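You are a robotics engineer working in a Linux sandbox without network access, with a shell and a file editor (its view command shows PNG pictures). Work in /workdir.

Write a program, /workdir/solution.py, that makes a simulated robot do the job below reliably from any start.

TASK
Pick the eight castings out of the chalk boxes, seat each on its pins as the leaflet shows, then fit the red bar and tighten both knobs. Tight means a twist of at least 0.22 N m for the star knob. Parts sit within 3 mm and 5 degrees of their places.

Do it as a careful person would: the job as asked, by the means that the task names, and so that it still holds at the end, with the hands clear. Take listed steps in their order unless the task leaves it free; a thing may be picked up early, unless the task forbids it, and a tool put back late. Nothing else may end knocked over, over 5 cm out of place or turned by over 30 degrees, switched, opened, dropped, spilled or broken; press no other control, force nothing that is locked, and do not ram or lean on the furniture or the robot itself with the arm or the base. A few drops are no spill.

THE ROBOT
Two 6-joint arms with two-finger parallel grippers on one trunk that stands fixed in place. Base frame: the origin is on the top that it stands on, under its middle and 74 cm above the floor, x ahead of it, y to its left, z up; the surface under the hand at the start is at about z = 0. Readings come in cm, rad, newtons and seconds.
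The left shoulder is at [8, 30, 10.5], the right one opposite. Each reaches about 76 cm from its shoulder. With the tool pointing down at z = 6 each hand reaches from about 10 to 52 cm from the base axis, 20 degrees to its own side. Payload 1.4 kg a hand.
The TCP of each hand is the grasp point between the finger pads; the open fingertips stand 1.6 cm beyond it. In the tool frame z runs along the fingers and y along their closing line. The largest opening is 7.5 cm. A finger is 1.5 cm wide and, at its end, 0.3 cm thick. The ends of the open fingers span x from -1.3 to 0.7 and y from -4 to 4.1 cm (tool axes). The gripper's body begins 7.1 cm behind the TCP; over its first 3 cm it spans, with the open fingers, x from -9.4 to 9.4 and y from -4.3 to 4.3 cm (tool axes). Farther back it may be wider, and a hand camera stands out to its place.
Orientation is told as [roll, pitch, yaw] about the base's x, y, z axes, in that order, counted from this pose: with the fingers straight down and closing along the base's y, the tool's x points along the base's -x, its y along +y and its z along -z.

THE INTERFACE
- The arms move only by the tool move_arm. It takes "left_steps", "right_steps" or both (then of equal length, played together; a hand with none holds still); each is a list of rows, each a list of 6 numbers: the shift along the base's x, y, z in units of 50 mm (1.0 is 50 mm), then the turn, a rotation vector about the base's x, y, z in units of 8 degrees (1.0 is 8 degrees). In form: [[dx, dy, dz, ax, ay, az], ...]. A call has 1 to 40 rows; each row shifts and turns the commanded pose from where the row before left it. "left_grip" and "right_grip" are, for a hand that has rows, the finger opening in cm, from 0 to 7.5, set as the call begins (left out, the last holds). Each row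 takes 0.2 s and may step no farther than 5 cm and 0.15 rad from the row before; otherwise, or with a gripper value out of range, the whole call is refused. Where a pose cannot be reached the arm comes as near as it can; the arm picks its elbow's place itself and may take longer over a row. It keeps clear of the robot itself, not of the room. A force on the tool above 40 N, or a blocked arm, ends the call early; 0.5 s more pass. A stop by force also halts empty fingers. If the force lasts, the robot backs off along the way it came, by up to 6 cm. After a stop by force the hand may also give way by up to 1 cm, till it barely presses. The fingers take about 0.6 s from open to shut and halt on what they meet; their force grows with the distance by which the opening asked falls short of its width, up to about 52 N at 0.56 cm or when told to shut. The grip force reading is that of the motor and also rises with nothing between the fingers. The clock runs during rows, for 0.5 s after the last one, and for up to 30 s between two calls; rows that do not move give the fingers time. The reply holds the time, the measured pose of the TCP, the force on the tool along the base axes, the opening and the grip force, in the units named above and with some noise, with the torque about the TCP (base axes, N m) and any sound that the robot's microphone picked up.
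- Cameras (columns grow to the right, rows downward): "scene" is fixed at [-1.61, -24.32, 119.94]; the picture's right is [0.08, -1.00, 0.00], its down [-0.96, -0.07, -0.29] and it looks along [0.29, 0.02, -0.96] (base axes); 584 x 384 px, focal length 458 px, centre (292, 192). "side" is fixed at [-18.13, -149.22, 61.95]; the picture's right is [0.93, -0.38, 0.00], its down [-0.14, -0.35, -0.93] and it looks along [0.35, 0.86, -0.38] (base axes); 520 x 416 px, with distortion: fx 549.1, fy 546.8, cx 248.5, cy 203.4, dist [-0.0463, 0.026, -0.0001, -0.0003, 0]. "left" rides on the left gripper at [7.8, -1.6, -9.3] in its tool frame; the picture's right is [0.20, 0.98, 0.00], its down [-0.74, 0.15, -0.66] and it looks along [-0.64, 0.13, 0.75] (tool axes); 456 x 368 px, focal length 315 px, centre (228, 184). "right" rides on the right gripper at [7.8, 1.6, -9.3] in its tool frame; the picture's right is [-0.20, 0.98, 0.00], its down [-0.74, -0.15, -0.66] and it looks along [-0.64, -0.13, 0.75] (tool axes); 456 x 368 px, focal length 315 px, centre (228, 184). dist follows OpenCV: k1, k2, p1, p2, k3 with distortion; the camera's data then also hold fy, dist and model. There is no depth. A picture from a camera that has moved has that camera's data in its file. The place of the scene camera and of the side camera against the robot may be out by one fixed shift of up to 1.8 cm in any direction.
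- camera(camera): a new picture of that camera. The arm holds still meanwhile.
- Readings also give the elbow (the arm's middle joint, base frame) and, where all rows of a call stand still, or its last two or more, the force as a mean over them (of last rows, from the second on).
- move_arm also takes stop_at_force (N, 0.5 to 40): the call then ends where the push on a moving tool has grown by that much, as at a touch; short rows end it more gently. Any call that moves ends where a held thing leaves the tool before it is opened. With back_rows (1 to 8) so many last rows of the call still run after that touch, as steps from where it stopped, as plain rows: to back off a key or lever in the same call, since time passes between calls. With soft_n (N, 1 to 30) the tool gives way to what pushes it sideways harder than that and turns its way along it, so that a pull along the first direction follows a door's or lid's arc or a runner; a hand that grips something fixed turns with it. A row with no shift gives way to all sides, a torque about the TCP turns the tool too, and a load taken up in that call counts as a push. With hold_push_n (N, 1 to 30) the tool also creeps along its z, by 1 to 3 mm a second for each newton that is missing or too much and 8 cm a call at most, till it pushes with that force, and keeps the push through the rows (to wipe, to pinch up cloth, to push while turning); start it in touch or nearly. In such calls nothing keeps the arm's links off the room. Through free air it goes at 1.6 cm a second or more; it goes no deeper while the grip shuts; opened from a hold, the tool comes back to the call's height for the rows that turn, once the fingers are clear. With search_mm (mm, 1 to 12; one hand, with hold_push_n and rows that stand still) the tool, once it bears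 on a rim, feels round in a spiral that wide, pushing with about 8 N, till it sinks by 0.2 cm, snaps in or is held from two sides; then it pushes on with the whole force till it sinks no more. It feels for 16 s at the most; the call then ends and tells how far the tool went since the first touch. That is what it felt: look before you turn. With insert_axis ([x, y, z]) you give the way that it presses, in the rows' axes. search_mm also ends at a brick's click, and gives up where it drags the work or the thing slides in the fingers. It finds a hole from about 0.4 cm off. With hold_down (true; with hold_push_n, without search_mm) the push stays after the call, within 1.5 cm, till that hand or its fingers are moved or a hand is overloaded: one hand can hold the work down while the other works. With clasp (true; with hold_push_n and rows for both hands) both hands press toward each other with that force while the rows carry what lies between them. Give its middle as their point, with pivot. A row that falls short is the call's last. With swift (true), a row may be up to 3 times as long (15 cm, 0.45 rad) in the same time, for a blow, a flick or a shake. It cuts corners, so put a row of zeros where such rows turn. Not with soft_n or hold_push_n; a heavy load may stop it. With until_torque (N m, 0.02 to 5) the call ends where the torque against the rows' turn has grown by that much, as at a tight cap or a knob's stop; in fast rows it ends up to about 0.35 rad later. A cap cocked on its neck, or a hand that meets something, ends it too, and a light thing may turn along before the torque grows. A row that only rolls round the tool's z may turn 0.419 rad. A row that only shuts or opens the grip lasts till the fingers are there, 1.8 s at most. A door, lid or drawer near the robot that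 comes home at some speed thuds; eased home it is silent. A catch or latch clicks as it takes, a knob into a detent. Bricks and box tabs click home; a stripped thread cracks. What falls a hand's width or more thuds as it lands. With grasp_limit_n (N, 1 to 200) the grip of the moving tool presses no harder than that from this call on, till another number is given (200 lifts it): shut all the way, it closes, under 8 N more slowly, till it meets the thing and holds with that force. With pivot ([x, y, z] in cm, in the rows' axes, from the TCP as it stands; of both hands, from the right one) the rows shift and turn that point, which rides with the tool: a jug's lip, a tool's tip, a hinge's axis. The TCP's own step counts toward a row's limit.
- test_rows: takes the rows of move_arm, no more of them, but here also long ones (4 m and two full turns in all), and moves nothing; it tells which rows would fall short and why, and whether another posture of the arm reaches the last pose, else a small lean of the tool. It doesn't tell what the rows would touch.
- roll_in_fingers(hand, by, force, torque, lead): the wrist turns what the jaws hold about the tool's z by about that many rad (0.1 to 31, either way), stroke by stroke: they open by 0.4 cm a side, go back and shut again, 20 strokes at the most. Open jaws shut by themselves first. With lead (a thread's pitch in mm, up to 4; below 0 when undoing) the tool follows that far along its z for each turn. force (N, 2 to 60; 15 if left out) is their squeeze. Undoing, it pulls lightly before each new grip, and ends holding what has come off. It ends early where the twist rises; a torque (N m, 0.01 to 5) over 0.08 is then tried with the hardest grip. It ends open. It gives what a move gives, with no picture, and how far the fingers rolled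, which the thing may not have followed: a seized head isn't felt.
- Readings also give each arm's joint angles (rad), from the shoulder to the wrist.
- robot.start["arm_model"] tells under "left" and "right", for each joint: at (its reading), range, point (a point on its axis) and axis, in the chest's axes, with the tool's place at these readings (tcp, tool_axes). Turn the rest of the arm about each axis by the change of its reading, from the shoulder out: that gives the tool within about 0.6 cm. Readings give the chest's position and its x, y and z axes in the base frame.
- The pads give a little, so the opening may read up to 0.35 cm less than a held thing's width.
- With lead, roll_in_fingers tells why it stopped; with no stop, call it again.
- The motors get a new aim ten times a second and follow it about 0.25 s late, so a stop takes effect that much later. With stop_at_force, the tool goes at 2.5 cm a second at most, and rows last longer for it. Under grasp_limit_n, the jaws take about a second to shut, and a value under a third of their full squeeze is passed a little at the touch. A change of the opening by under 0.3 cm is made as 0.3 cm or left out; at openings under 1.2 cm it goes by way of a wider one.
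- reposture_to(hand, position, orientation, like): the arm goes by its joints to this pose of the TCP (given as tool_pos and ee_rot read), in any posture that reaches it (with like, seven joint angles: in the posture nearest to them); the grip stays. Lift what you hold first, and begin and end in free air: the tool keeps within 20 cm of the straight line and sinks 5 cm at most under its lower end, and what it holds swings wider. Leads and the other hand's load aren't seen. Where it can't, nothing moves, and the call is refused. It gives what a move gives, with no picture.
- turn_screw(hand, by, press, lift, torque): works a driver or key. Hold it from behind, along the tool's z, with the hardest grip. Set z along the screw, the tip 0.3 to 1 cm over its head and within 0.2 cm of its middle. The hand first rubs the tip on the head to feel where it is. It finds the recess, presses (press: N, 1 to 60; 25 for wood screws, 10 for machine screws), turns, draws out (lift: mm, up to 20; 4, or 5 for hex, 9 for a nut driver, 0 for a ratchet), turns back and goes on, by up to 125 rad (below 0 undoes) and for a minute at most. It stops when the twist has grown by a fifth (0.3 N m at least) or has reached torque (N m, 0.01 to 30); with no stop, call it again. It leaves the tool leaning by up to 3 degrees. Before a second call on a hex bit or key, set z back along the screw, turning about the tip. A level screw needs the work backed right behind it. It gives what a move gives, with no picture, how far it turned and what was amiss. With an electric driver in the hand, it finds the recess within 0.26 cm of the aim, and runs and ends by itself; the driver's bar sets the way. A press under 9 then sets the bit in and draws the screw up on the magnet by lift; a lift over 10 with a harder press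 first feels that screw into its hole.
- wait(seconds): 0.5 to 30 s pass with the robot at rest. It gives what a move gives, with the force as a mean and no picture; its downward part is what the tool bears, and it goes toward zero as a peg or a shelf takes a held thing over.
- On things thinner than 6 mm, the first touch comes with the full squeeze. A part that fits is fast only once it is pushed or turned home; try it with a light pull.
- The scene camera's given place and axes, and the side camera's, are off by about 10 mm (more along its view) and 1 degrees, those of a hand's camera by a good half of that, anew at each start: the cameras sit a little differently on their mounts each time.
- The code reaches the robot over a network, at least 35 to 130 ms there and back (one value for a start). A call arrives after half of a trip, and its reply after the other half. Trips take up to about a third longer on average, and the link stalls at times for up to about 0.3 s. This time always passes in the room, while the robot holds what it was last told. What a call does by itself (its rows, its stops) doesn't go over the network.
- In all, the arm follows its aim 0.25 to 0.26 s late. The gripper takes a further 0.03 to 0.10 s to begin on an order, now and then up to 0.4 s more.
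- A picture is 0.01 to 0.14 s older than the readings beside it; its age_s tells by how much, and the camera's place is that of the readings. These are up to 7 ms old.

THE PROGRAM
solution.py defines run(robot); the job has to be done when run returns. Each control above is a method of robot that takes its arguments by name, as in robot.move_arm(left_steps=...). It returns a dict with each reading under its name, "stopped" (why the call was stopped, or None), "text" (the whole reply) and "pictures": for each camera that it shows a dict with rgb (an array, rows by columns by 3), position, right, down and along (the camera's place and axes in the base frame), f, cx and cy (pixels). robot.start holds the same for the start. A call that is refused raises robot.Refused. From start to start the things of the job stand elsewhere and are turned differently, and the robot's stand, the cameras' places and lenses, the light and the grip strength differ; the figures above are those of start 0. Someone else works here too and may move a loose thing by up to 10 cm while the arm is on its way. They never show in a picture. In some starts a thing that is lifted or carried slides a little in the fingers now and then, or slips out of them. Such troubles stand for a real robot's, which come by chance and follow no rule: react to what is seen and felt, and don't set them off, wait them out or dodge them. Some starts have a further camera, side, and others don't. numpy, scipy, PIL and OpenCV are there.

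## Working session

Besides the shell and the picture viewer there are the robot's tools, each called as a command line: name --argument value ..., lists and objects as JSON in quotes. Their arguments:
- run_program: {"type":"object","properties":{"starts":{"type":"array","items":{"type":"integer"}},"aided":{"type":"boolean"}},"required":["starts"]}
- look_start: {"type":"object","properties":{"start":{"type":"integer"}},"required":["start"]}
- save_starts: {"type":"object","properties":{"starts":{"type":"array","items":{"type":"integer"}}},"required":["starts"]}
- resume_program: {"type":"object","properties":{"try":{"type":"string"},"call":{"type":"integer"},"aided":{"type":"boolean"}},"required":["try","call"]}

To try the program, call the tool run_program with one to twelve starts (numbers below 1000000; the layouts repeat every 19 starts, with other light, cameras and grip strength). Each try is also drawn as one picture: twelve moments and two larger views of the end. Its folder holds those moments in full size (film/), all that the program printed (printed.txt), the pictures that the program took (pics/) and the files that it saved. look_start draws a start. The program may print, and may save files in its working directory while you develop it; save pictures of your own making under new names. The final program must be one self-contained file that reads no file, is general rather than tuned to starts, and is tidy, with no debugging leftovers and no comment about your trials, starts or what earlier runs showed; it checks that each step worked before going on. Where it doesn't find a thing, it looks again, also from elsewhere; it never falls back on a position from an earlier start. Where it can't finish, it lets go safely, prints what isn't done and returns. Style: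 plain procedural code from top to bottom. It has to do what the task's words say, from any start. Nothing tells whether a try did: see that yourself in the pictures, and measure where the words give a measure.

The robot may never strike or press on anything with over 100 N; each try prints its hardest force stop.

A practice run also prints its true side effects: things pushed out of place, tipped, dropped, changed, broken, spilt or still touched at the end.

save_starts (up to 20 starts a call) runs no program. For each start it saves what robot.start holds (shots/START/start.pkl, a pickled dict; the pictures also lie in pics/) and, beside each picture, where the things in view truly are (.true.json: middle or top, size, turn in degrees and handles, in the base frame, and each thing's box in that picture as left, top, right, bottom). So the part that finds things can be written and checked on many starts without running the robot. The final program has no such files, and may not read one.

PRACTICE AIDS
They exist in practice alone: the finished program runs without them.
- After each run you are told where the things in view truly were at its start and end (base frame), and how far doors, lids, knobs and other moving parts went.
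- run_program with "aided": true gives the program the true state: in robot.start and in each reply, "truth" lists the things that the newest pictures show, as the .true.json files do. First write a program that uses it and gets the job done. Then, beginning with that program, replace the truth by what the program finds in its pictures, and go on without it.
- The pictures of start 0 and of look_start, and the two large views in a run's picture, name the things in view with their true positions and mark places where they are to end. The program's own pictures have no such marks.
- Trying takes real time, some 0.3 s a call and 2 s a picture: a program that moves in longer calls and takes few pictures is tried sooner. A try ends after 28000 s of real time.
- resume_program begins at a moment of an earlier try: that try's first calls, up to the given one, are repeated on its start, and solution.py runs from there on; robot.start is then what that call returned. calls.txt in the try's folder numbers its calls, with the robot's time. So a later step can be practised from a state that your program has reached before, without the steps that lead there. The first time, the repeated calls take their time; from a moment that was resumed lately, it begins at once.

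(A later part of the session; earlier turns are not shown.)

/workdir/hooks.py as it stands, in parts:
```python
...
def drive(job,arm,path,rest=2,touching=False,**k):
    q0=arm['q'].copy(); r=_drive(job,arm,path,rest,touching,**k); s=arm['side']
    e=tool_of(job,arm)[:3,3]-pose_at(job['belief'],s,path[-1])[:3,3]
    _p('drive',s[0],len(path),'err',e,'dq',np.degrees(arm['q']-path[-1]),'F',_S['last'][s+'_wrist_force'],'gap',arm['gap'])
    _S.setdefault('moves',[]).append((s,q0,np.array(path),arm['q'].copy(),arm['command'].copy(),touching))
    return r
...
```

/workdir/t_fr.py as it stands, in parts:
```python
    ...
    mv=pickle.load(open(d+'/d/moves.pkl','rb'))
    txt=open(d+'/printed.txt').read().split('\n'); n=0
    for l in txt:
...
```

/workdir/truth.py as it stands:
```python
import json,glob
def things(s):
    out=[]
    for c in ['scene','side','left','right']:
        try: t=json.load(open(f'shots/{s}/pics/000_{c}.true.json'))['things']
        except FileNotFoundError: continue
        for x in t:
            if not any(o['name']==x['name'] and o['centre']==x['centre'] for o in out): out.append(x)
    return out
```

```bash
cd /workdir && cat > pl.py <<'E'
import sys,re,glob
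# pl.py RUN START [from_call [to_call]] : compact log
d=glob.glob('/workdir/runs/%03d_start%s'%(int(sys.argv[1]),sys.argv[2]))[0]
a=int(sys.argv[3]) if len(sys.argv)>3 else 0; b=int(sys.argv[4]) if len(sys.argv)>4 else 10**9
skip=sys.argv[5].split(',') if len(sys.argv)>5 else []
for l in open(d+'/printed.txt'):
    l=l.rstrip()
    m=re.match(r'\s*(\d+) ',l)
    if m and not a<=int(m[1])<=b: continue
    if any(s in l for s in skip): continue
    if ' | ' in l and 'time_s' in l:
        h=re.search(r"'hand': '(\w+)'",l); other={'left':'right','right':'left'}[h[1]] if h else 'zzz'
        l=' | '.join(x for x in l.split(' | ') if not x.startswith((other,'chest')) and 'elbow' not in x and 'wrist_force' not in x).replace(h[1]+'_','')
        print(l[:520])
    else: print(l[:230])
E
python pl.py 8 10 28 125 "jig n"
```

```text
  28   89.8   drive r 14 err [-0.04 -0.1   0.1 ] dq [-0.1   0.03 -0.28  0.35 -0.11 -0.1 ] F [-5.4, 1.3, -1.6] gap 7.49
  29   89.8   look #11 <50.02 -35.46 6.64 yaw -90.8 tilt 8.1>
  29   89.8   match bar 1.00 seen 0.69 d [-0.03 -0.48 -0.62] [ 0.19 -0.11  0.1 ]
  30   91.7   drive r 3 err [-0.06 -0.03  0.  ] dq [-0.02  0.14 -0.25  0.44 -0.11 -0.48] F [0.2, 0.5, 1.6] gap 7.49
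  31   91.7   look #12 <49.88 -36.06 4.54 yaw -91.6 tilt 8.1>
  31   91.7   match bar 1.00 seen 0.68 d [-0.09 -0.54 -0.03] [-0.24 -0.07 -0.07]
  32   93.3   fingers 3.2 gap 3.24 force 0.0
  33   95.1   drive r 3 err [-0.07  0.1  -0.03] dq [ 0.18 -0.06  0.16  0.11 -0.17 -0.44] F [0.4, 0.3, 1.5] gap 3.24
  34   96.0   fingers 0.0 gap 1.36 force 53.7
  35   98.2   drive r 5 err [-0.27 -0.18 -0.88] dq [-0.22  0.7   0.82 -0.44 -0.19  0.42] F [-1.3, -0.3, -6.6] gap 1.36
  35   98.2 => <0.05 0.00 2.66 yaw -0.3 tilt 8.1>
  36  106.7 drive r 36 err [-0.22  0.05 -0.45] dq [-0.05  0.23  0.77 -0.36  0.45  0.32] F [4.6, 0.1, -2.7] gap 1.36
  36  106.7 line_up  right bar <0.05 0.00 2.66 yaw -0.3 tilt 8.1> <0.00 0.00 2.50 yaw 90.0 tilt 0.0> 2.70 0.30 2
  37  106.7   look #13 <32.06 -25.41 9.05 yaw 89.8 tilt 8.4>
  37  106.7   match bar 1.00 seen 0.25 d [ 0.04 -0.22 -0.17] [-0.01 -0.03  0.  ]
  38  108.2   drive r 1 err [-0.21 -0.16 -0.33] dq [-0.27  0.32  0.45  0.01  0.08  0.05] F [2.6, 0.7, -2.0] gap 1.36
  39  109.6   drive r 1 err [-0.1   0.04 -0.26] dq [ 0.02  0.31  0.28 -0.11  0.17  0.17] F [0.0, -1.2, -6.9] gap 1.36
  40  110.9   drive r 1 err [-0.12 -0.03 -0.08] dq [ 0.05 -0.04  0.23  0.07 -0.07  0.23] F [0.3, -0.7, -7.4] gap 1.36
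  41  110.9   look #14 <32.05 -25.39 8.75 yaw 89.9 tilt 8.3>
  41  110.9   match bar 1.00 seen 0.25 d [-0.02 -0.01 -0.04] [-0.02 -0.    0.  ]
  41  110.9 => (<0.05 -0.03 2.65 yaw -0.0 tilt 7.9> [[-0.1   0.18 -0.15] [-0.23  0.18 -0.1 ]])
  42  111.9 fingers 7.5 gap 7.49 force 0.1
  43  117.7 drive l 20 err [-0.14  0.05 -0.23] dq [-0.16  0.11  0.29  0.05  0.08 -0.1 ] F [-4.0, 4.3, -1.8] gap 7.49
  44  117.7 look #15 <32.11 -25.36 8.90 yaw 89.9 tilt 8.2>
  44  117.7 match bar 1.00 seen 0.25 d [ 0.12  0.03 -0.1 ] [-0.02 -0.   -0.  ]
  45  117.7 look #16 <29.26 -6.03 13.42 yaw -60.4 tilt 19.6>
  45  117.7 match bar 1.00 seen 0.24 d [-0.66 -0.35 -0.11] [0.09 0.28 0.09]
  45  117.7 HOLDER [ -0.02 -15.57   5.17  -0.13  16.02   5.23] HELPER [ -0.33 -15.48   5.17  -0.38  16.11   5.42] [('keeper bar', [31.9, -25.0, 7.3], 90.0)]
  45  117.7 line_up  right bar <-0.04 -0.03 2.67 yaw 0.1 tilt 8.0> <0.00 0.00 2.50 yaw 90.0 tilt 0.0> 2.20 0.12 5
  46  117.7   look #17 <32.11 -25.35 8.89 yaw 90.0 tilt 8.2>
  46  117.7   match bar 1.00 seen 0.26 d [ 0.1  -0.03  0.  ] [-0.14 -0.    0.  ]
  47  119.5   drive r 1 err [-0.07 -0.04 -0.16] dq [ 0.02  0.02  0.35 -0.18 -0.07  0.32] F [0.2, 0.6, -1.3] gap 1.36
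  48  120.8   drive r 1 err [0.05 0.   0.05] dq [-0.05  0.24 -0.36  0.28  0.05 -0.06] F [-3.2, -0.5, -6.0] gap 1.36
  49  120.8   look #18 <32.17 -25.55 8.40 yaw 89.7 tilt 8.0>
  49  120.8   match bar 1.00 seen 0.25 d [0.08 0.06 0.07] [-0.03  0.01 -0.  ]
  50  122.3   drive r 1 err [0.1  0.08 0.02] dq [ 0.16 -0.27  0.24 -0.55 -0.06 -0.2 ] F [3.5, 2.3, -3.4] gap 1.36
  51  123.7   drive r 1 err [0.06 0.06 0.01] dq [ 0.08 -0.11  0.08 -0.28  0.02 -0.2 ] F [-4.1, 0.7, -5.9] gap 1.36
  52  125.0   drive r 1 err [ 0.06  0.05 -0.04] dq [ 0.09  0.14 -0.04 -0.17 -0.03 -0.29] F [-3.5, 0.3, -6.0] gap 1.36
  53  125.0   look #19 <32.16 -25.63 8.27 yaw 89.2 tilt 8.0>
  53  125.0   match bar 1.00 seen 0.25 d [ 0.05  0.02 -0.04] [-0.02 -0.   -0.  ]
  54  126.5   drive r 1 err [0.1  0.04 0.02] dq [-0.01  0.11 -0.16 -0.09  0.07 -0.03] F [-0.5, 1.8, -7.1] gap 1.36
  55  127.9   drive r 1 err [0.09 0.03 0.  ] dq [-0.02  0.09 -0.09 -0.13  0.07 -0.01] F [4.1, 4.1, -2.5] gap 1.36
  56  127.9   look #20 <32.20 -25.67 8.31 yaw 89.4 tilt 8.2>
  56  127.9   match bar 1.00 seen 0.25 d [ 0.14  0.   -0.01] [-0.02  0.   -0.  ]
  57  129.4   drive r 1 err [0.02 0.08 0.02] dq [ 0.01  0.17 -0.22  0.14  0.2  -0.07] F [4.0, 2.4, -3.9] gap 1.36
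  58  129.4   look #21 <32.18 -25.66 8.32 yaw 89.6 tilt 8.2>
  58  129.4   match bar 1.00 seen 0.24 d [-0.    0.    0.05] [-0.02  0.   -0.  ]
  59  130.9   drive r 1 err [-0.03  0.07  0.04] dq [-0.03  0.02 -0.13  0.19  0.32  0.15] F [2.4, 2.5, -3.3] gap 1.36
  60  132.3   drive r 1 err [0.04 0.1  0.06] dq [ 0.04 -0.22  0.06 -0.15  0.27  0.2 ] F [3.2, 3.2, -2.6] gap 1.36
  61  133.7   drive r 1 err [-0.12  0.03 -0.06] dq [-0.07 -0.12  0.24  0.08  0.34  0.6 ] F [0.1, 2.6, -1.6] gap 1.36
  62  133.7   look #22 <32.03 -25.65 8.29 yaw 90.1 tilt 8.3>
  62  133.7   match bar 1.00 seen 0.24 d [ 0.01 -0.02 -0.09] [-0.02 -0.    0.  ]
  62  133.7 => (<-0.04 -0.03 2.67 yaw 0.1 tilt 8.0> [[-0.04  0.18 -0.12] [-0.29  0.18  0.06]])
  63  133.7 look #23 <32.03 -25.64 8.28 yaw 90.1 tilt 8.3>
  63  133.7 match bar 1.00 seen 0.24 d [0.01 0.01 0.01] [-0.02  0.   -0.  ]
  64  133.7 look #24 <29.35 -6.22 13.57 yaw -60.2 tilt 20.1>
  64  133.7 match bar 1.00 seen 0.24 d [-1.  -0.5  0.1] [0.06 0.29 0.15]
  64  133.7 HOLDER [ -0.04 -15.62   4.58  -0.3   15.98   4.76] HELPER [ -0.29 -15.57   4.59  -0.61  16.03   5.05] [('keeper bar', [31.8, -25.1, 6.8], 91.0)]
  65  136.0 drive r 4 err [0.01 0.06 0.15] dq [ 0.12 -0.26 -0.09  0.09  0.01  0.01] F [-1.4, 0.9, -0.6] gap 1.36
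  66  136.0 look #25 <32.13 -25.66 7.56 yaw 90.3 tilt 8.3>
  66  136.0 match bar 1.00 seen 0.28 d [ 0.47 -1.7  -0.17] [ 0.47  0.02 -0.1 ]
  67  136.0 look #26 <29.36 -6.23 13.60 yaw -60.1 tilt 20.2>
  67  136.0 match bar 1.00 seen 0.24 d [-1.35 -0.68  0.08] [0.02 0.24 0.2 ]
  67  136.0 HOLDER [ -0.09 -15.6    3.29  -0.31  15.98   4.41] HELPER [ -0.31 -15.58   3.3   -0.57  15.98   4.8 ] [('keeper bar', [31.8, -25.1, 6.0], 91.0)]
  68  138.1 drive r 3 err [-0.06  0.18  0.65] dq [ 0.01 -0.52 -1.06  1.39  0.62 -0.01] F [0.3, -0.4, 6.9] gap 1.36
  69  138.1 look #27 <32.08 -25.47 7.50 yaw 90.4 tilt 7.3>
  69  138.1 match bar 1.00 seen 0.28 d [-0.   -1.42  0.17] [ 0.43  0.   -0.01]
  70  138.1 look #28 <29.37 -6.25 13.61 yaw -60.1 tilt 20.3>
  70  138.1 match bar 1.00 seen 0.24 d [-1.27 -0.66  0.1 ] [0.03 0.21 0.19]
  70  138.1 HOLDER [ -0.09 -15.61   3.1   -0.33  15.97   4.4 ] HELPER [ -0.27 -15.58   3.11  -0.56  15.98   4.78] [('keeper bar', [31.8, -25.1, 6.0], 91.0)]
  71  140.0 drive r 2 err [-0.09  0.19 -0.17] dq [ 0.15 -0.01  0.34 -0.33  0.46 -0.18] F [-3.0, -1.2, -5.9] gap 1.36
  72  140.0 look #29 <32.04 -25.42 8.26 yaw 90.2 tilt 5.6>
  72  140.0 match bar 1.00 seen 0.28 d [ 0.06 -0.33  0.03] [0.37 0.   0.  ]
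  73  140.0 look #30 <29.37 -6.27 13.62 yaw -60.1 tilt 20.3>
  73  140.0 match bar 1.00 seen 0.24 d [-1.23 -0.63 -0.02] [0.   0.24 0.18]
  73  140.0 HOLDER [ -0.08 -15.59   4.21  -0.19  16.     4.76] HELPER [ -0.32 -15.59   4.22  -0.42  16.     5.12] [('keeper bar', [31.8, -25.1, 6.7], 90.0)]
  73  140.0 line_up  right bar <-0.13 0.00 2.82 yaw 0.1 tilt 4.7> <0.00 0.00 2.50 yaw 90.0 tilt 0.0> 2.20 0.12 5
  74  140.0   look #31 <32.04 -25.43 8.27 yaw 90.2 tilt 5.6>
  74  140.0   match bar 1.00 seen 0.28 d [ 0.01 -0.04  0.02] [ 0.34  0.   -0.  ]
  75  141.8   drive r 1 err [-0.04  0.12 -0.06] dq [ 0.17  0.03  0.1  -0.11  0.16 -0.08] F [-2.4, -1.5, -6.1] gap 1.36
  76  143.2   drive r 1 err [-0.06 -0.08  0.07] dq [-0.14  0.04 -0.21  0.35 -0.02 -0.28] F [-3.6, -0.5, -6.3] gap 1.36
  77  144.5   drive r 1 err [-0.08 -0.06 -0.04] dq [ 0.18  0.06  0.1   0.03 -0.44 -0.49] F [0.9, 0.1, -2.8] gap 1.36
  78  144.5   look #32 <31.98 -25.56 8.40 yaw 89.6 tilt 4.1>
  78  144.5   match bar 1.00 seen 0.28 d [ 0.17 -0.02 -0.02] [0.34 0.   0.  ]
  79  146.0   drive r 1 err [-0.12 -0.15  0.04] dq [-0.25 -0.19  0.1   0.25  0.02 -0.02] F [4.2, 0.7, -2.8] gap 1.36
  80  147.4   drive r 1 err [-0.11  0.01  0.03] dq [ 0.05 -0.13  0.05  0.22  0.08  0.08] F [-3.4, -0.4, -4.2] gap 1.36
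  81  148.7   drive r 1 err [-0.09  0.03  0.03] dq [ 0.08 -0.08 -0.    0.22  0.07  0.05] F [-3.7, -0.7, -5.0] gap 1.36
  82  148.7   look #33 <32.05 -25.40 8.49 yaw 90.2 tilt 4.7>
  82  148.7   match bar 1.00 seen 0.28 d [-0.07  0.05  0.02] [0.34 0.   0.01]
  83  150.2   drive r 1 err [ 0.03 -0.05 -0.06] dq [-0.11  0.25 -0.11  0.05 -0.02 -0.08] F [-3.7, -1.5, -6.0] gap 1.36
  84  150.2   look #34 <32.20 -25.42 8.43 yaw 89.9 tilt 4.9>
  84  150.2   match bar 1.00 seen 0.28 d [-0.01  0.02 -0.04] [ 0.32 -0.   -0.  ]
  85  151.7   drive r 1 err [0.09 0.1  0.  ] dq [ 0.03  0.08 -0.1  -0.17  0.19 -0.06] F [-0.4, 0.0, -7.2] gap 1.36
  86  153.1   drive r 1 err [-0.01 -0.06  0.03] dq [-0.01 -0.03 -0.02  0.1  -0.15  0.12] F [2.4, 1.2, -4.1] gap 1.36
  87  153.1   look #35 <32.19 -25.56 8.50 yaw 90.0 tilt 4.8>
  87  153.1   match bar 1.00 seen 0.28 d [-0.01 -0.02  0.02] [ 0.32  0.   -0.01]
  88  154.6   drive r 1 err [ 0.03  0.05 -0.05] dq [ 0.02  0.04  0.06 -0.14  0.11  0.19] F [2.7, 3.1, -4.6] gap 1.36
  89  156.0   drive r 1 err [ 0.02  0.06 -0.05] dq [ 0.05  0.03  0.07 -0.14  0.11  0.16] F [4.4, 2.4, -3.3] gap 1.36
  90  157.3   drive r 1 err [0.03 0.06 0.  ] dq [ 0.06 -0.02  0.   -0.08  0.09  0.15] F [1.0, 0.9, -7.2] gap 1.36
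  91  157.3   look #36 <32.14 -25.59 8.50 yaw 90.0 tilt 4.8>
  91  157.3   match bar 1.00 seen 0.28 d [-0.03  0.01 -0.03] [ 0.33 -0.   -0.  ]
  91  157.3 => (<-0.13 0.01 2.82 yaw 0.2 tilt 4.7> [[ 0.    0.17 -0.06] [-0.12  0.17 -0.02]])
  92  157.3 look #37 <32.15 -25.58 8.50 yaw 90.0 tilt 4.8>
  92  157.3 match bar 1.00 seen 0.28 d [ 0.03 -0.    0.01] [0.33 0.   0.  ]
  93  157.3 look #38 <29.46 -6.39 13.66 yaw -60.1 tilt 20.5>
  93  157.3 match bar 1.00 seen 0.24 d [-1.2  -0.67  0.06] [0.01 0.22 0.2 ]
  93  157.3 HOLDER [  0.01 -15.63   4.65  -0.12  15.97   4.69] HELPER [ -0.2  -15.61   4.66  -0.36  15.98   5.07] [('keeper bar', [31.9, -25.1, 6.9], 90.0)]
  94  159.6 drive r 3 err [0.14 0.09 0.12] dq [ 0.07 -0.27 -0.01 -0.31  0.06  0.01] F [-0.9, 1.9, -1.5] gap 1.36
  95  159.6 look #39 <32.28 -25.55 7.74 yaw 90.1 tilt 5.1>
  95  159.6 match bar 1.00 seen 0.29 d [-0.03 -0.13 -0.12] [ 0.32 -0.   -0.  ]
  96  159.6 look #40 <29.48 -6.40 13.67 yaw -60.1 tilt 20.5>
  96  159.6 match bar 1.00 seen 0.25 d [-1.3  -0.63  0.01] [0.01 0.22 0.19]
  96  159.6 HOLDER [  0.04 -15.61   3.86  -0.03  15.99   4.08] HELPER [ -0.18 -15.59   3.87  -0.26  16.     4.43] [('keeper bar', [32.0, -25.1, 6.2], 90.0)]
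  97  161.7 drive r 3 err [0.11 0.09 0.07] dq [-0.02 -0.42  0.22 -0.52  0.22 -0.02] F [-0.6, 2.3, -1.2] gap 1.36
  98  161.7 look #41 <32.26 -25.52 7.00 yaw 90.1 tilt 5.2>
  98  161.7 match bar 1.00 seen 0.28 d [-0.19  0.05  0.04] [0.33 0.   0.  ]
  99  161.7 look #42 <29.49 -6.41 13.67 yaw -60.1 tilt 20.6>
  99  161.7 match bar 1.00 seen 0.26 d [-1.15 -0.62 -0.14] [-0.03  0.21  0.18]
  99  161.7 HOLDER [  0.06 -15.59   3.11  -0.03  16.01   3.33] HELPER [ -0.19 -15.61   3.12  -0.21  15.98   3.68] [('keeper bar', [32.0, -25.1, 5.4], 90.0)]
 100  163.7 drive r 3 err [0.13 0.12 0.26] dq [ 0.09 -0.57 -0.04 -0.22  0.13 -0.07] F [-0.9, 2.8, 3.2] gap 1.36
 101  163.7 look #43 <32.29 -25.53 6.60 yaw 90.1 tilt 5.2>
 101  163.7 match bar 0.93 seen 0.28 d [-0.23  0.27 -0.09] [-0.4  -0.    0.03]
 102  163.7 look #44 <29.50 -6.42 13.66 yaw -60.1 tilt 20.6>
 102  163.7 match bar 1.00 seen 0.31 d [-0.75 -0.4   0.06] [0.06 0.22 0.12]
 102  163.7 HOLDER [  0.04 -15.59   2.81   0.    16.01   2.9 ] HELPER [ -0.16 -15.53   2.82  -0.24  16.07   3.13] [('keeper bar', [32.0, -25.1, 5.1], 90.0)]
 103  165.8 fingers 3.4 gap 3.35 force 0.1
 104  168.2 drive r 6 err [ 0.28 -0.17  0.9 ] dq [-0.12 -1.28 -0.7   0.24 -0.61  0.42] F [0.2, 1.0, -1.5] gap 3.35
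 105  169.4 fingers 7.5 gap 7.49 force 0.0
 106  169.4 look #45 <32.44 -26.02 11.53 yaw 90.4 tilt 5.7>
 107  169.4 look #46 <29.51 -6.46 13.67 yaw -60.1 tilt 20.7>
 107  169.4 find  left knob
 107  169.4   plan left knob <50.20 -3.40 0.00 yaw 0.0 tilt 0.0> None
 108  176.3   drive r 14 err [-0.03 -0.26  0.3 ] dq [ 0.04 -0.32 -0.11 -0.61 -0.6  -0.12] F [-0.5, 2.5, -2.9] gap 7.49
 109  179.1   drive l 8 err [-0.05  0.2  -0.04] dq [ 0.1  -0.58  1.14 -0.51  0.14  0.1 ] F [-6.1, 4.8, -2.6] gap 7.49
 110  179.1   look #47 <46.53 -0.34 8.41 yaw -36.9 tilt 20.0>
 110  179.1   recognise   left knob [50.2 -3.4  1.5] 12
 110  179.1     match knob 0.86 seen 1.00 d [-0.15 -0.3  33.07] [ 0.32  0.01 -0.17]
 110  179.1   => True
 110  179.1 => True
 111  179.1 scene #48
 111  179.1 plan left knob <49.42 -2.59 -0.03 yaw 33.0 tilt 0.0> {side=right grip=5 spot=<13.00 -15.00 0.00 yaw 135.0 tilt 0.0> turn=0.00} lean 16 cost 0.2
 111  179.1 pick  right left knob 5
 112  187.7   drive l 19 err [-0.04  0.13 -0.06] dq [ 0.18  0.19 -0.06 -0.1   0.09  0.22] F [1.6, 2.4, 1.9] gap 7.49
 113  193.3   drive r 20 err [-0.21  0.66  0.24] dq [ 0.46 -0.71  0.84 -1.02  0.88 -0.23] F [-6.8, -4.2, -2.3] gap 7.49
 114  193.3   look #49 <47.86 -2.75 6.97 yaw 33.3 tilt 16.9>
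 114  193.3   match knob 0.84 seen 1.00 d [-0.04 -0.46 -1.98] [-0.11 -1.16  0.15]
 115  195.4   drive r 4 err [-0.02 -0.32  0.  ] dq [-0.12 -0.5   0.9  -0.26 -0.55 -0.1 ] F [0.2, -0.3, 1.8] gap 7.49
 116  196.7   drive r 1 err [-0.21 -0.01  0.04] dq [ 0.15 -0.53  0.88 -0.22 -0.21 -0.37] F [-1.7, -1.0, 0.4] gap 7.49
 117  196.7   look #50 <48.88 -4.12 4.81 yaw 30.8 tilt 15.8>
 117  196.7   match knob 0.81 seen 1.00 d [ 0.09 -0.56  0.8 ] [-0.13  0.11  0.01]
 118  197.8   fingers 5.4 gap 5.38 force 0.1
 119  199.5   drive r 3 err [ 0.27 -0.11 -0.1 ] dq [-0.18  0.6  -0.87  0.22 -0.36 -0.39] F [1.6, 0.9, 1.7] gap 5.38
 120  200.9   drive r 1 err [-0.05 -0.03 -0.11] dq [ 0.1  -0.32  0.84 -0.57 -0.28  0.11] F [6.9, 3.9, 1.5] gap 5.38
 121  202.4   fingers 0.0 gap 3.31 force 53.9
 122  204.6   drive r 5 err [ 0.22 -0.04 -0.03] dq [-0.13  0.53 -0.91  0.3  -0.07  0.18] F [-0.4, -0.7, -2.3] gap 3.31
 122  204.6 => <0.27 0.00 2.63 yaw 0.2 tilt 16.1>
 122  204.6 set_down  right left knob <0.27 0.00 2.63 yaw 0.2 tilt 16.1> <13.00 -15.00 0.00 yaw 135.0 tilt 0.0>
 123  211.7   drive r 30 err [0.01 0.2  0.53] dq [ 0.33 -0.58 -0.86  0.55 -0.04 -0.61] F [1.9, 2.9, 1.1] gap 3.31
 124  211.7   look #51 <13.90 -15.76 6.62 yaw 135.0 tilt 16.3>
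 124  211.7   match knob 0.60 seen 0.68 d [ 0.26 -1.46  2.31] [ 0.11 -0.    0.07]
 125  214.2   drive r 6 err [0.14 0.1  0.32] dq [-0.17  0.01 -0.74  0.51 -0.09 -0.13] F [1.5, -1.4, 1.4] gap 3.31
Traceback (most recent call last):
  File "solution.py", line 1668, in experiment
    try: do_knob(job,name)
         ~~~~~~~^^^^^^^^^^
  File "solution.py", line 1648, in do_knob
    above = tool_of(job, arm) @ held; above[:3, 3] -= misses.mean(0)
            ~~~~~~~~~~~~~~~~~~^~~~~~
ValueError: matmul: Input operand 1 does not have enough dimensions (has 0, gufunc core with signature (n?,k),(k,m?)->(n?,m?) requires 1)
```

```bash
cd /workdir && python - <<'E'
import truth,json
for t in truth.things(10): print(t)
E
grep -A4 "seated " runs/007_start3/printed.txt runs/007_start10/printed.txt | grep match | cut -c1-200; python dv.py 8 44 45 46 43
```

```text
{'name': 'left-hand steering arm', 'centre': [46.4, -68.1, 1.0], 'size': [4.9, 10.5, 2.0], 'yaw': 18.0, 'tilt': 0, 'foot_top_z': [0.0, 2.0], 'box': [461, 92, 491, 128]}
{'name': 'right-hand hub carrier', 'centre': [28.6, 11.3, 1.0], 'size': [5.4, 10.4, 2.0], 'yaw': -111.0, 'tilt': 0, 'foot_top_z': [0.0, 2.0], 'box': [165, 243, 193, 289]}
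{'name': 'drop link', 'centre': [16.4, 2.1, 1.0], 'size': [3.0, 10.6, 2.0], 'yaw': 173.0, 'tilt': 0, 'foot_top_z': [0.0, 2.0], 'box': [205, 297, 254, 316]}
{'name': 'right-hand caliper bracket', 'centre': [11.0, -47.9, 1.0], 'size': [5.0, 10.6, 2.0], 'yaw': 141.0, 'tilt': 0, 'foot_top_z': [0.0, 2.0], 'box': [465, 270, 475, 276]}
{'name': 'left-hand caliper bracket', 'centre': [27.2, -2.0, 1.0], 'size': [5.0, 10.6, 2.0], 'yaw': 145.0, 'tilt': 0, 'foot_top_z': [0.0, 2.0], 'box': [211, 242, 256, 273]}
{'name': 'wishbone', 'centre': [30.0, -55.9, 1.0], 'size': [5.6, 9.9, 2.0], 'yaw': -117.0, 'tilt': 0, 'foot_top_z': [0.0, 2.0], 'box': [443, 161, 469, 203]}
{'name': 'right-hand steering arm', 'centre': [38.6, 25.4, 1.0], 'size': [4.9, 10.5, 2.0], 'yaw': -177.0, 'tilt': 0, 'foot_top_z': [0.0, 2.0], 'box': [83, 231, 133, 247]}
{'name': 'left-hand hub carrier', 'centre': [16.7, -67.1, 1.0], 'size': [5.4, 10.4, 2.0], 'yaw': 99.0, 'tilt': 0, 'foot_top_z': [0.0, 2.0], 'box': [525, 218, 544, 240]}
{'name': 'keeper bar', 'centre': [49.8, -35.8, 1.2], 'size': [34.4, 4.4, 2.4], 'yaw': -91.0, 'tilt': 0, 'foot_top_z': [0.0, 2.4], 'box': [278, 108, 416, 157]}
{'name': 'star knob', 'centre': [50.0, -3.4, 1.4], 'size': [3.8, 3.5, 2.7], 'yaw': -148.0, 'tilt': 0, 'foot_top_z': [0.0, 2.7], 'box': [210, 154, 226, 170]}
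{'name': 'star knob', 'centre': [24.9, -46.4, 1.4], 'size': [3.8, 3.5, 2.7], 'yaw': -97.0, 'tilt': 0, 'foot_top_z': [0.0, 2.7], 'box': [417, 203, 434, 220]}
{'name': 'calculator', 'centre': [66.5, 31.0, 1.0], 'size': [10.0, 14.5, 2.0], 'yaw': -102.0, 'tilt': 0, 'foot_top_z': [0.0, 2.0], 'box': [43, 110, 89, 169]}
runs/007_start3/printed.txt-  82  187.5   match far steering arm 0.92 seen 0.96 d [ 0.19 -0.23  0.07] [-0.03 -0.06  0.09]
runs/007_start3/printed.txt- 111  232.2   match far hub carrier 0.92 seen 1.00 d [0.11 0.12 0.  ] [-0.03 -0.01  0.15]
runs/007_start3/printed.txt- 157  312.8   match drop link 0.88 seen 1.00 d [ 0.07  0.05 -0.45] [-0.02  0.01  0.09]
runs/007_start3/printed.txt- 192  365.1   match far caliper bracket 0.93 seen 1.00 d [ 0.01  0.15 -0.05] [-0.04  0.05  0.14]
runs/007_start3/printed.txt- 236  444.6   match near caliper bracket 0.95 seen 0.98 d [-0.01 -0.1   0.32] [ 0.1  -0.01  0.12]
runs/007_start3/printed.txt- 262  495.2   match wishbone 0.83 seen 1.00 d [ 0.03 -0.14  0.51] [ 0.15 -0.    0.13]
runs/007_start10/printed.txt-  69  156.6   match far steering arm 0.91 seen 0.85 d [-0.01  0.21 -0.37] [-0.07 -0.03  0.16]
runs/007_start10/printed.txt-  96  197.1   match far hub carrier 0.93 seen 1.00 d [-0.1   0.04  0.66] [-0.04  0.06  0.11]
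```

View /workdir/v/a.png

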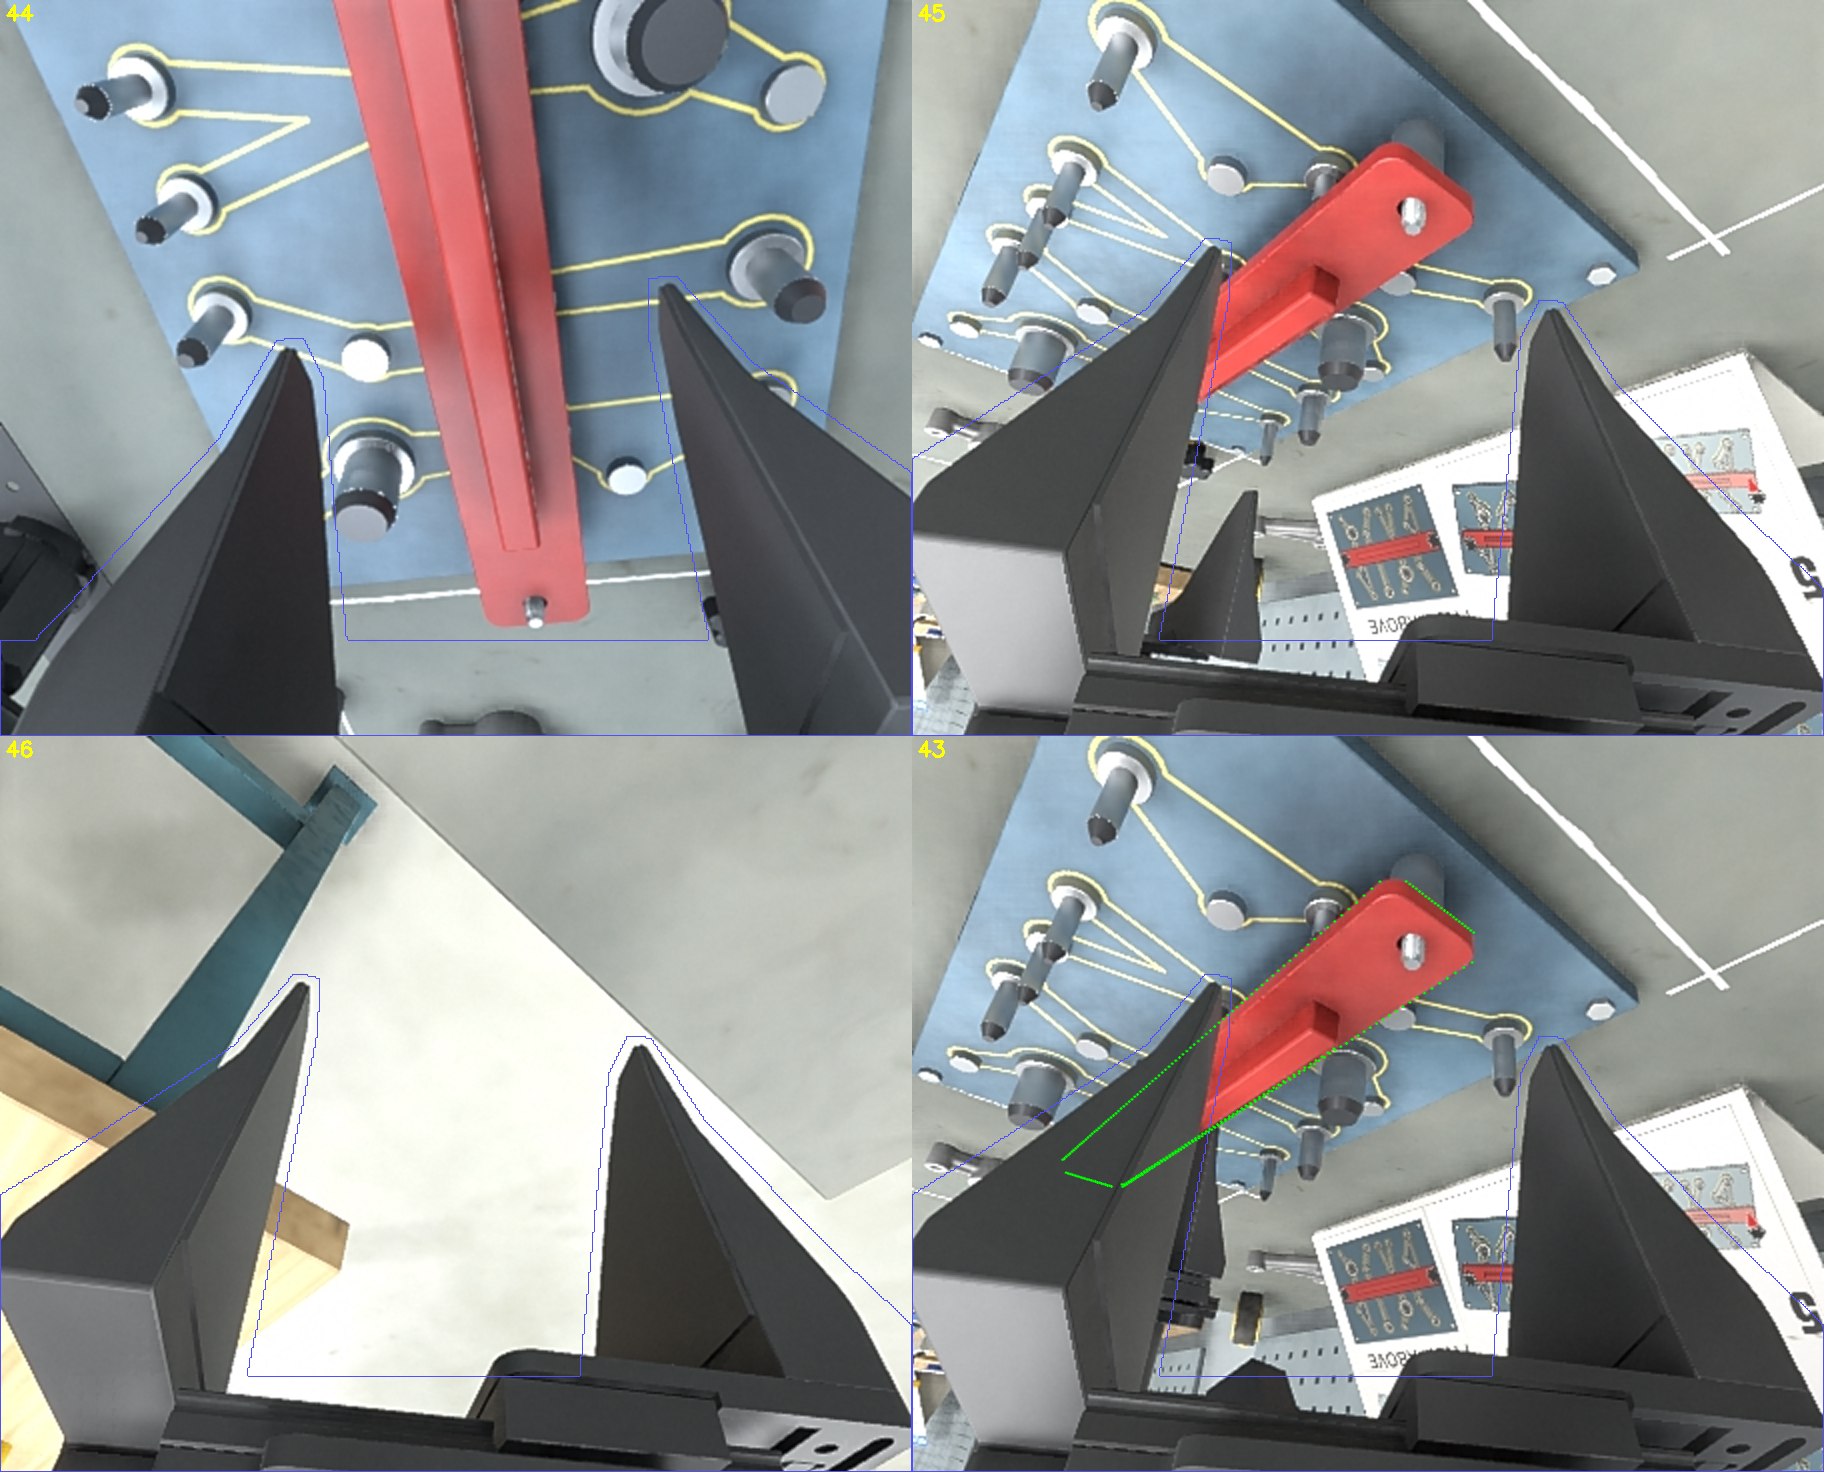

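```bash
cd /workdir && sed -i "s|def rundir(r): .*|def rundir(r): return glob.glob('/workdir/runs/%03d_start%s'%(int(str(r).split('_')[0]),str(r).split('_')[1] if '_' in str(r) else '*'))[0]|" dv.py && python pl.py 8 10 126 190 "jig n,drive" | cut -c1-480
```

```text
 127  217.1   fingers 5.3 gap 5.34 force 0.1
 128  219.4 find  left knob
 128  219.4   plan left knob <13.01 -15.07 0.00 yaw 134.9 tilt 0.0> {side=right grip=123 spot=None turn=3.93} lean 0 cost 0.1
 129  221.4   fingers 7.5 gap 7.49 force 0.1
 131  228.4   look #52 <11.50 -13.77 9.60 yaw -45.5 tilt 0.3>
 131  228.4   recognise   left knob [ 13.01 -15.07   1.5 ] 12
 131  228.4     match knob 0.96 seen 1.00 d [-0.07 -0.1  14.43] [-0.56 -0.3   0.39]
 131  228.4   => True
 131  228.4 => True
 131  228.4 plan left knob <12.40 -14.67 0.08 yaw 14.4 tilt 0.0> {side=right grip=43 spot=None turn=6.02} lean 0 cost 0.1
 131  228.4 pick  right left knob 43
 133  236.4   look #53 <12.17 -14.52 6.88 yaw 74.4 tilt 0.2>
 133  236.4   match knob 0.90 seen 1.00 d [ 0.18 -0.09  0.43] [-0.08 -0.25  0.25]
 135  238.3   look #54 <12.44 -14.82 4.99 yaw 75.0 tilt 0.3>
 135  238.3   match knob 0.85 seen 1.00 d [ 0.21 -0.13 -0.38] [-0.03 -0.18  0.1 ]
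 136  239.3   fingers 5.4 gap 5.38 force 0.0
 138  242.6   fingers 0.0 gap 3.39 force 54.3
 139  244.7 => <0.08 0.00 2.56 yaw 60.0 tilt 0.2>
 140  248.9 line_up  right knob <0.08 0.00 2.56 yaw 60.0 tilt 0.2> <0.00 15.80 3.10 yaw -15.0 tilt 0.0> 1.60 0.10 5
 141  248.9   look #55 <32.37 -9.34 9.16 yaw 43.5 tilt 0.1>
 141  248.9   match knob 0.18 seen 0.75 d [-0.19  0.3  -5.75] [-0.58 -0.32 -0.02]
 141  248.9 => (None None)
Traceback (most recent call last):
  File "solution.py", line 1668, in experiment
    try: do_knob(job,name)
         ~~~~~~~^^^^^^^^^^
  File "solution.py", line 1648, in do_knob
    above = tool_of(job, arm) @ held; above[:3, 3] -= misses.mean(0)
            ~~~~~~~~~~~~~~~~~~^~~~~~
ValueError: matmul: Input operand 1 does not have enough dimensions (has 0, gufunc core with signature (n?,k),(k,m?)->(n?,m?) requires 1)

 141  248.9 find  right knob
 141  248.9   plan right knob <25.20 -46.80 0.00 yaw 0.0 tilt 0.0> {side=right grip=3 spot=None turn=6.02} lean 0 cost 0.1
 142  251.5   fingers 7.5 gap 7.45 force 0.0
 144  256.9   look #56 <23.18 -46.89 9.68 yaw -0.2 tilt 0.0>
 144  256.9   recognise   right knob [ 25.2 -46.8   1.5] 12
 144  256.9     match knob 0.92 seen 1.00 d [-0.08 -0.05 22.85] [-0.3   0.45  0.27]
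 144  256.9   => True
 144  256.9 => True
 144  256.9 plan right knob <24.89 -46.71 0.06 yaw 22.9 tilt 0.0> {side=right grip=3 spot=None turn=6.02} lean 0 cost 0.1
 144  256.9 pick  right right knob 3
 146  260.2   look #57 <24.84 -46.66 6.84 yaw 22.8 tilt 0.4>
 146  260.2   match knob 0.91 seen 1.00 d [-0.01 -0.11  0.48] [0.02 0.05 0.11]
 148  262.0   look #58 <24.90 -46.68 4.77 yaw 23.4 tilt 0.2>
 148  262.0   match knob 0.88 seen 1.00 d [ 0.03 -0.02 -0.15] [-0.19 -0.02  0.03]
 149  263.1   fingers 5.4 gap 5.46 force 0.0
 151  266.3   fingers 0.0 gap 3.39 force 54.5
 152  268.5 => <-0.06 0.00 2.65 yaw 0.0 tilt 0.1>
 153  272.2 line_up  right knob <-0.06 0.00 2.65 yaw 0.0 tilt 0.1> <0.00 -15.80 3.10 yaw -15.0 tilt 0.0> 1.60 0.10 5
 154  272.2   look #59 <32.15 -41.09 9.37 yaw -14.9 tilt 0.2>
 154  272.2   match knob 0.86 seen 0.66 d [-0.17 -0.71 -0.84] [-0.14  0.02  0.04]
 158  276.8   look #60 <32.27 -40.91 8.04 yaw -14.2 tilt 1.1>
 158  276.8   match knob 0.80 seen 0.67 d [-0.22 -0.87 -0.3 ] [-0.   -0.01  0.05]
 162  281.0   look #61 <32.42 -41.18 8.22 yaw -13.7 tilt 1.7>
 162  281.0   match knob 0.83 seen 0.68 d [-0.28 -0.29 -0.28] [-0.    0.    0.02]
 166  285.1   look #62 <32.53 -41.22 8.13 yaw -13.8 tilt 1.6>
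 166  285.1   match knob 0.87 seen 0.68 d [-0.26 -0.1  -0.12] [-0.   -0.01  0.01]
 170  289.3   look #63 <32.44 -41.21 8.15 yaw -13.8 tilt 2.3>
 170  289.3   match knob 0.80 seen 0.67 d [-0.08 -0.    0.17] [-0.   -0.01  0.  ]
 174  293.5   look #64 <32.46 -41.19 8.11 yaw -13.9 tilt 2.0>
 174  293.5   match knob 0.87 seen 0.68 d [-0.16  0.07 -0.42] [-0.    0.01 -0.  ]
 174  293.5 => (<0.10 -0.00 2.54 yaw 1.8 tilt 2.2> [[ 0.04 -0.08  0.1 ]])
 176  295.4 look #65 <32.47 -41.11 8.06 yaw -13.7 tilt 1.9>
 176  295.4 match knob 0.83 seen 0.68 d [-0.52  0.09 -0.41] [-0.01 -0.01  0.  ]
 176  295.4 KNOB <0.01 -15.87 4.77 yaw -15.8 tilt 0.8> tool <0.17 -15.93 7.30 yaw -13.6 tilt 1.8> q5 0.11494339949248959 [('star knob', [32.0, -9.2, 6.7], -77.0), ('star knob', [32.3, -41.0, 7.0], -135.0)]
 178  297.5 look #66 <32.19 -40.90 7.78 yaw -13.6 tilt 2.2>
 178  297.5 match knob 0.84 seen 0.67 d [-0.24 -0.57 -0.11] [ 0.03 -0.04  0.01]
 178  297.5 KNOB <-0.29 -15.70 4.51 yaw -15.4 tilt 0.8> tool <-0.15 -15.74 7.04 yaw -13.5 tilt 2.1> q5 0.11539053135430988 [('star knob', [32.0, -9.2, 6.7], -77.0), ('star knob', [32.0, -40.8, 6.7], -135.0)]
 179  330.3 roll_in_fingers {'hand': 'right', 'by': 6.3, 'force': 20, 'torque': 0.35, 'lead': 1.25} time_s: 330.3 | tool_pos: [32.15, -40.67, 7.43] | ee_rot: [-0.051, 0.134, -1.094] | mean force: [2.41, -1.36, 1.16] | torque: [0.01, 0.01, 0.03] | finger_gap: 5.26 | grasp_force: 0.2 | joint angles: [-0.496, 0.319, 0.0, 1.688, 1.272, 1.536, 0.593] | fingers rolled: 6.301 | strokes: 4
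 180  330.3 look #67 <32.25 -41.07 6.83 yaw -60.8 tilt 6.3>
 180  330.3 match knob 0.32 seen 1.00 d [ 1.52 -3.08 -6.09] [0.36 0.02 0.31]
 180  330.3 KNOB <0.03 -15.89 3.75 yaw -68.3 tilt 2.0> tool <0.08 -15.83 5.99 yaw -60.5 tilt 6.2> q5 -0.5894285096697571 [('star knob', [32.0, -9.2, 6.7], -77.0), ('star knob', [32.0, -40.8, 6.6], -122.0)]
 181  361.6 roll_in_fingers {'hand': 'right', 'by': 6.3, 'force': 20, 'torque': 0.35, 'lead': 1.25} time_s: 361.6 | tool_pos: [32.18, -40.32, 6.71] | ee_rot: [-0.029, 0.12, -0.97] | mean force: [0.72, -0.62, -0.56] | torque: [-0.02, -0.05, 0.01] | finger_gap: 5.38 | grasp_force: 0.0 | joint angles: [-0.469, 0.312, 0.0, 1.721, 1.227, 1.539, 0.497] | fingers rolled: 6.301 | strokes: 3
 182  361.6 look #68 <32.28 -40.70 6.13 yaw -53.8 tilt 5.2>
 182  361.6 match knob 0.24 seen 1.00 d [0.73 0.25 7.  ] [ 0.5  -0.05 -0.1 ]
 182  361.6 KNOB <0.12 -15.80 2.66 yaw -48.4 tilt 3.7> tool <0.11 -15.59 5.30 yaw -53.6 tilt 5.1> q5 -0.49411028382366706 [('star knob', [32.0, -9.2, 6.7], -77.0), ('star knob', [32.0, -40.8, 6.5], -110.0)]
 183  444.2 STOPPED the twist at the wrist rose to the torque asked for
 183  444.2 roll_in_fingers {'hand': 'right', 'by': 6.3, 'force': 20, 'torque': 0.35, 'lead': 1.25} time_s: 444.2 | tool_pos: [31.96, -40.84, 4.14] | ee_rot: [-0.108, 0.045, -1.915] | mean force: [0.04, -0.36, 0.06] | torque: [-0.01, 0.01, 0.03] | finger_gap: 7.49 | grasp_force: 0.1 | joint angles: [-0.562, 0.216, 0.0, 1.937, 1.103, 1.55, 1.349] | fingers rolled: 3.543 | strokes: 4 | stopped: the twist at the wrist rose to the torque
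 184  444.2 look #69 <31.92 -41.07 3.64 yaw -107.9 tilt 4.8>
 184  444.2 match knob 0.27 seen 1.00 d [ -0.54  -1.38 -18.54] [ 0.14 -0.48  0.03]
 184  444.2 KNOB <-0.89 -15.72 0.33 yaw -127.8 tilt 6.4> tool <-0.26 -15.97 2.78 yaw -107.6 tilt 4.7> q5 -1.344981709386214 [('star knob', [32.0, -9.2, 6.7], -77.0), ('star knob', [32.0, -40.8, 6.4], -9.0)]
 185  445.5 fingers 6.0 gap 6.01 force 0.1
 187  447.6 reposture_to {'hand': 'right', 'position': [31.96, -40.84, 9.14], 'orientation': [-0.1080000000000001, 0.04499999999999993, -1.9149999999999991]} time_s: 447.6 | tool_pos: [31.8, -40.72, 8.0] | ee_rot: [-0.134, 0.051, -1.915] | torque: [-0.03, -0.04, 0.0] | finger_gap: 6.01 | grasp_force: 0.1 | joint angles: [-0.56, 0.195, 0.0, 1.806, 1.281, 1.55, 1.351]
 187  447.6 END real 750
```

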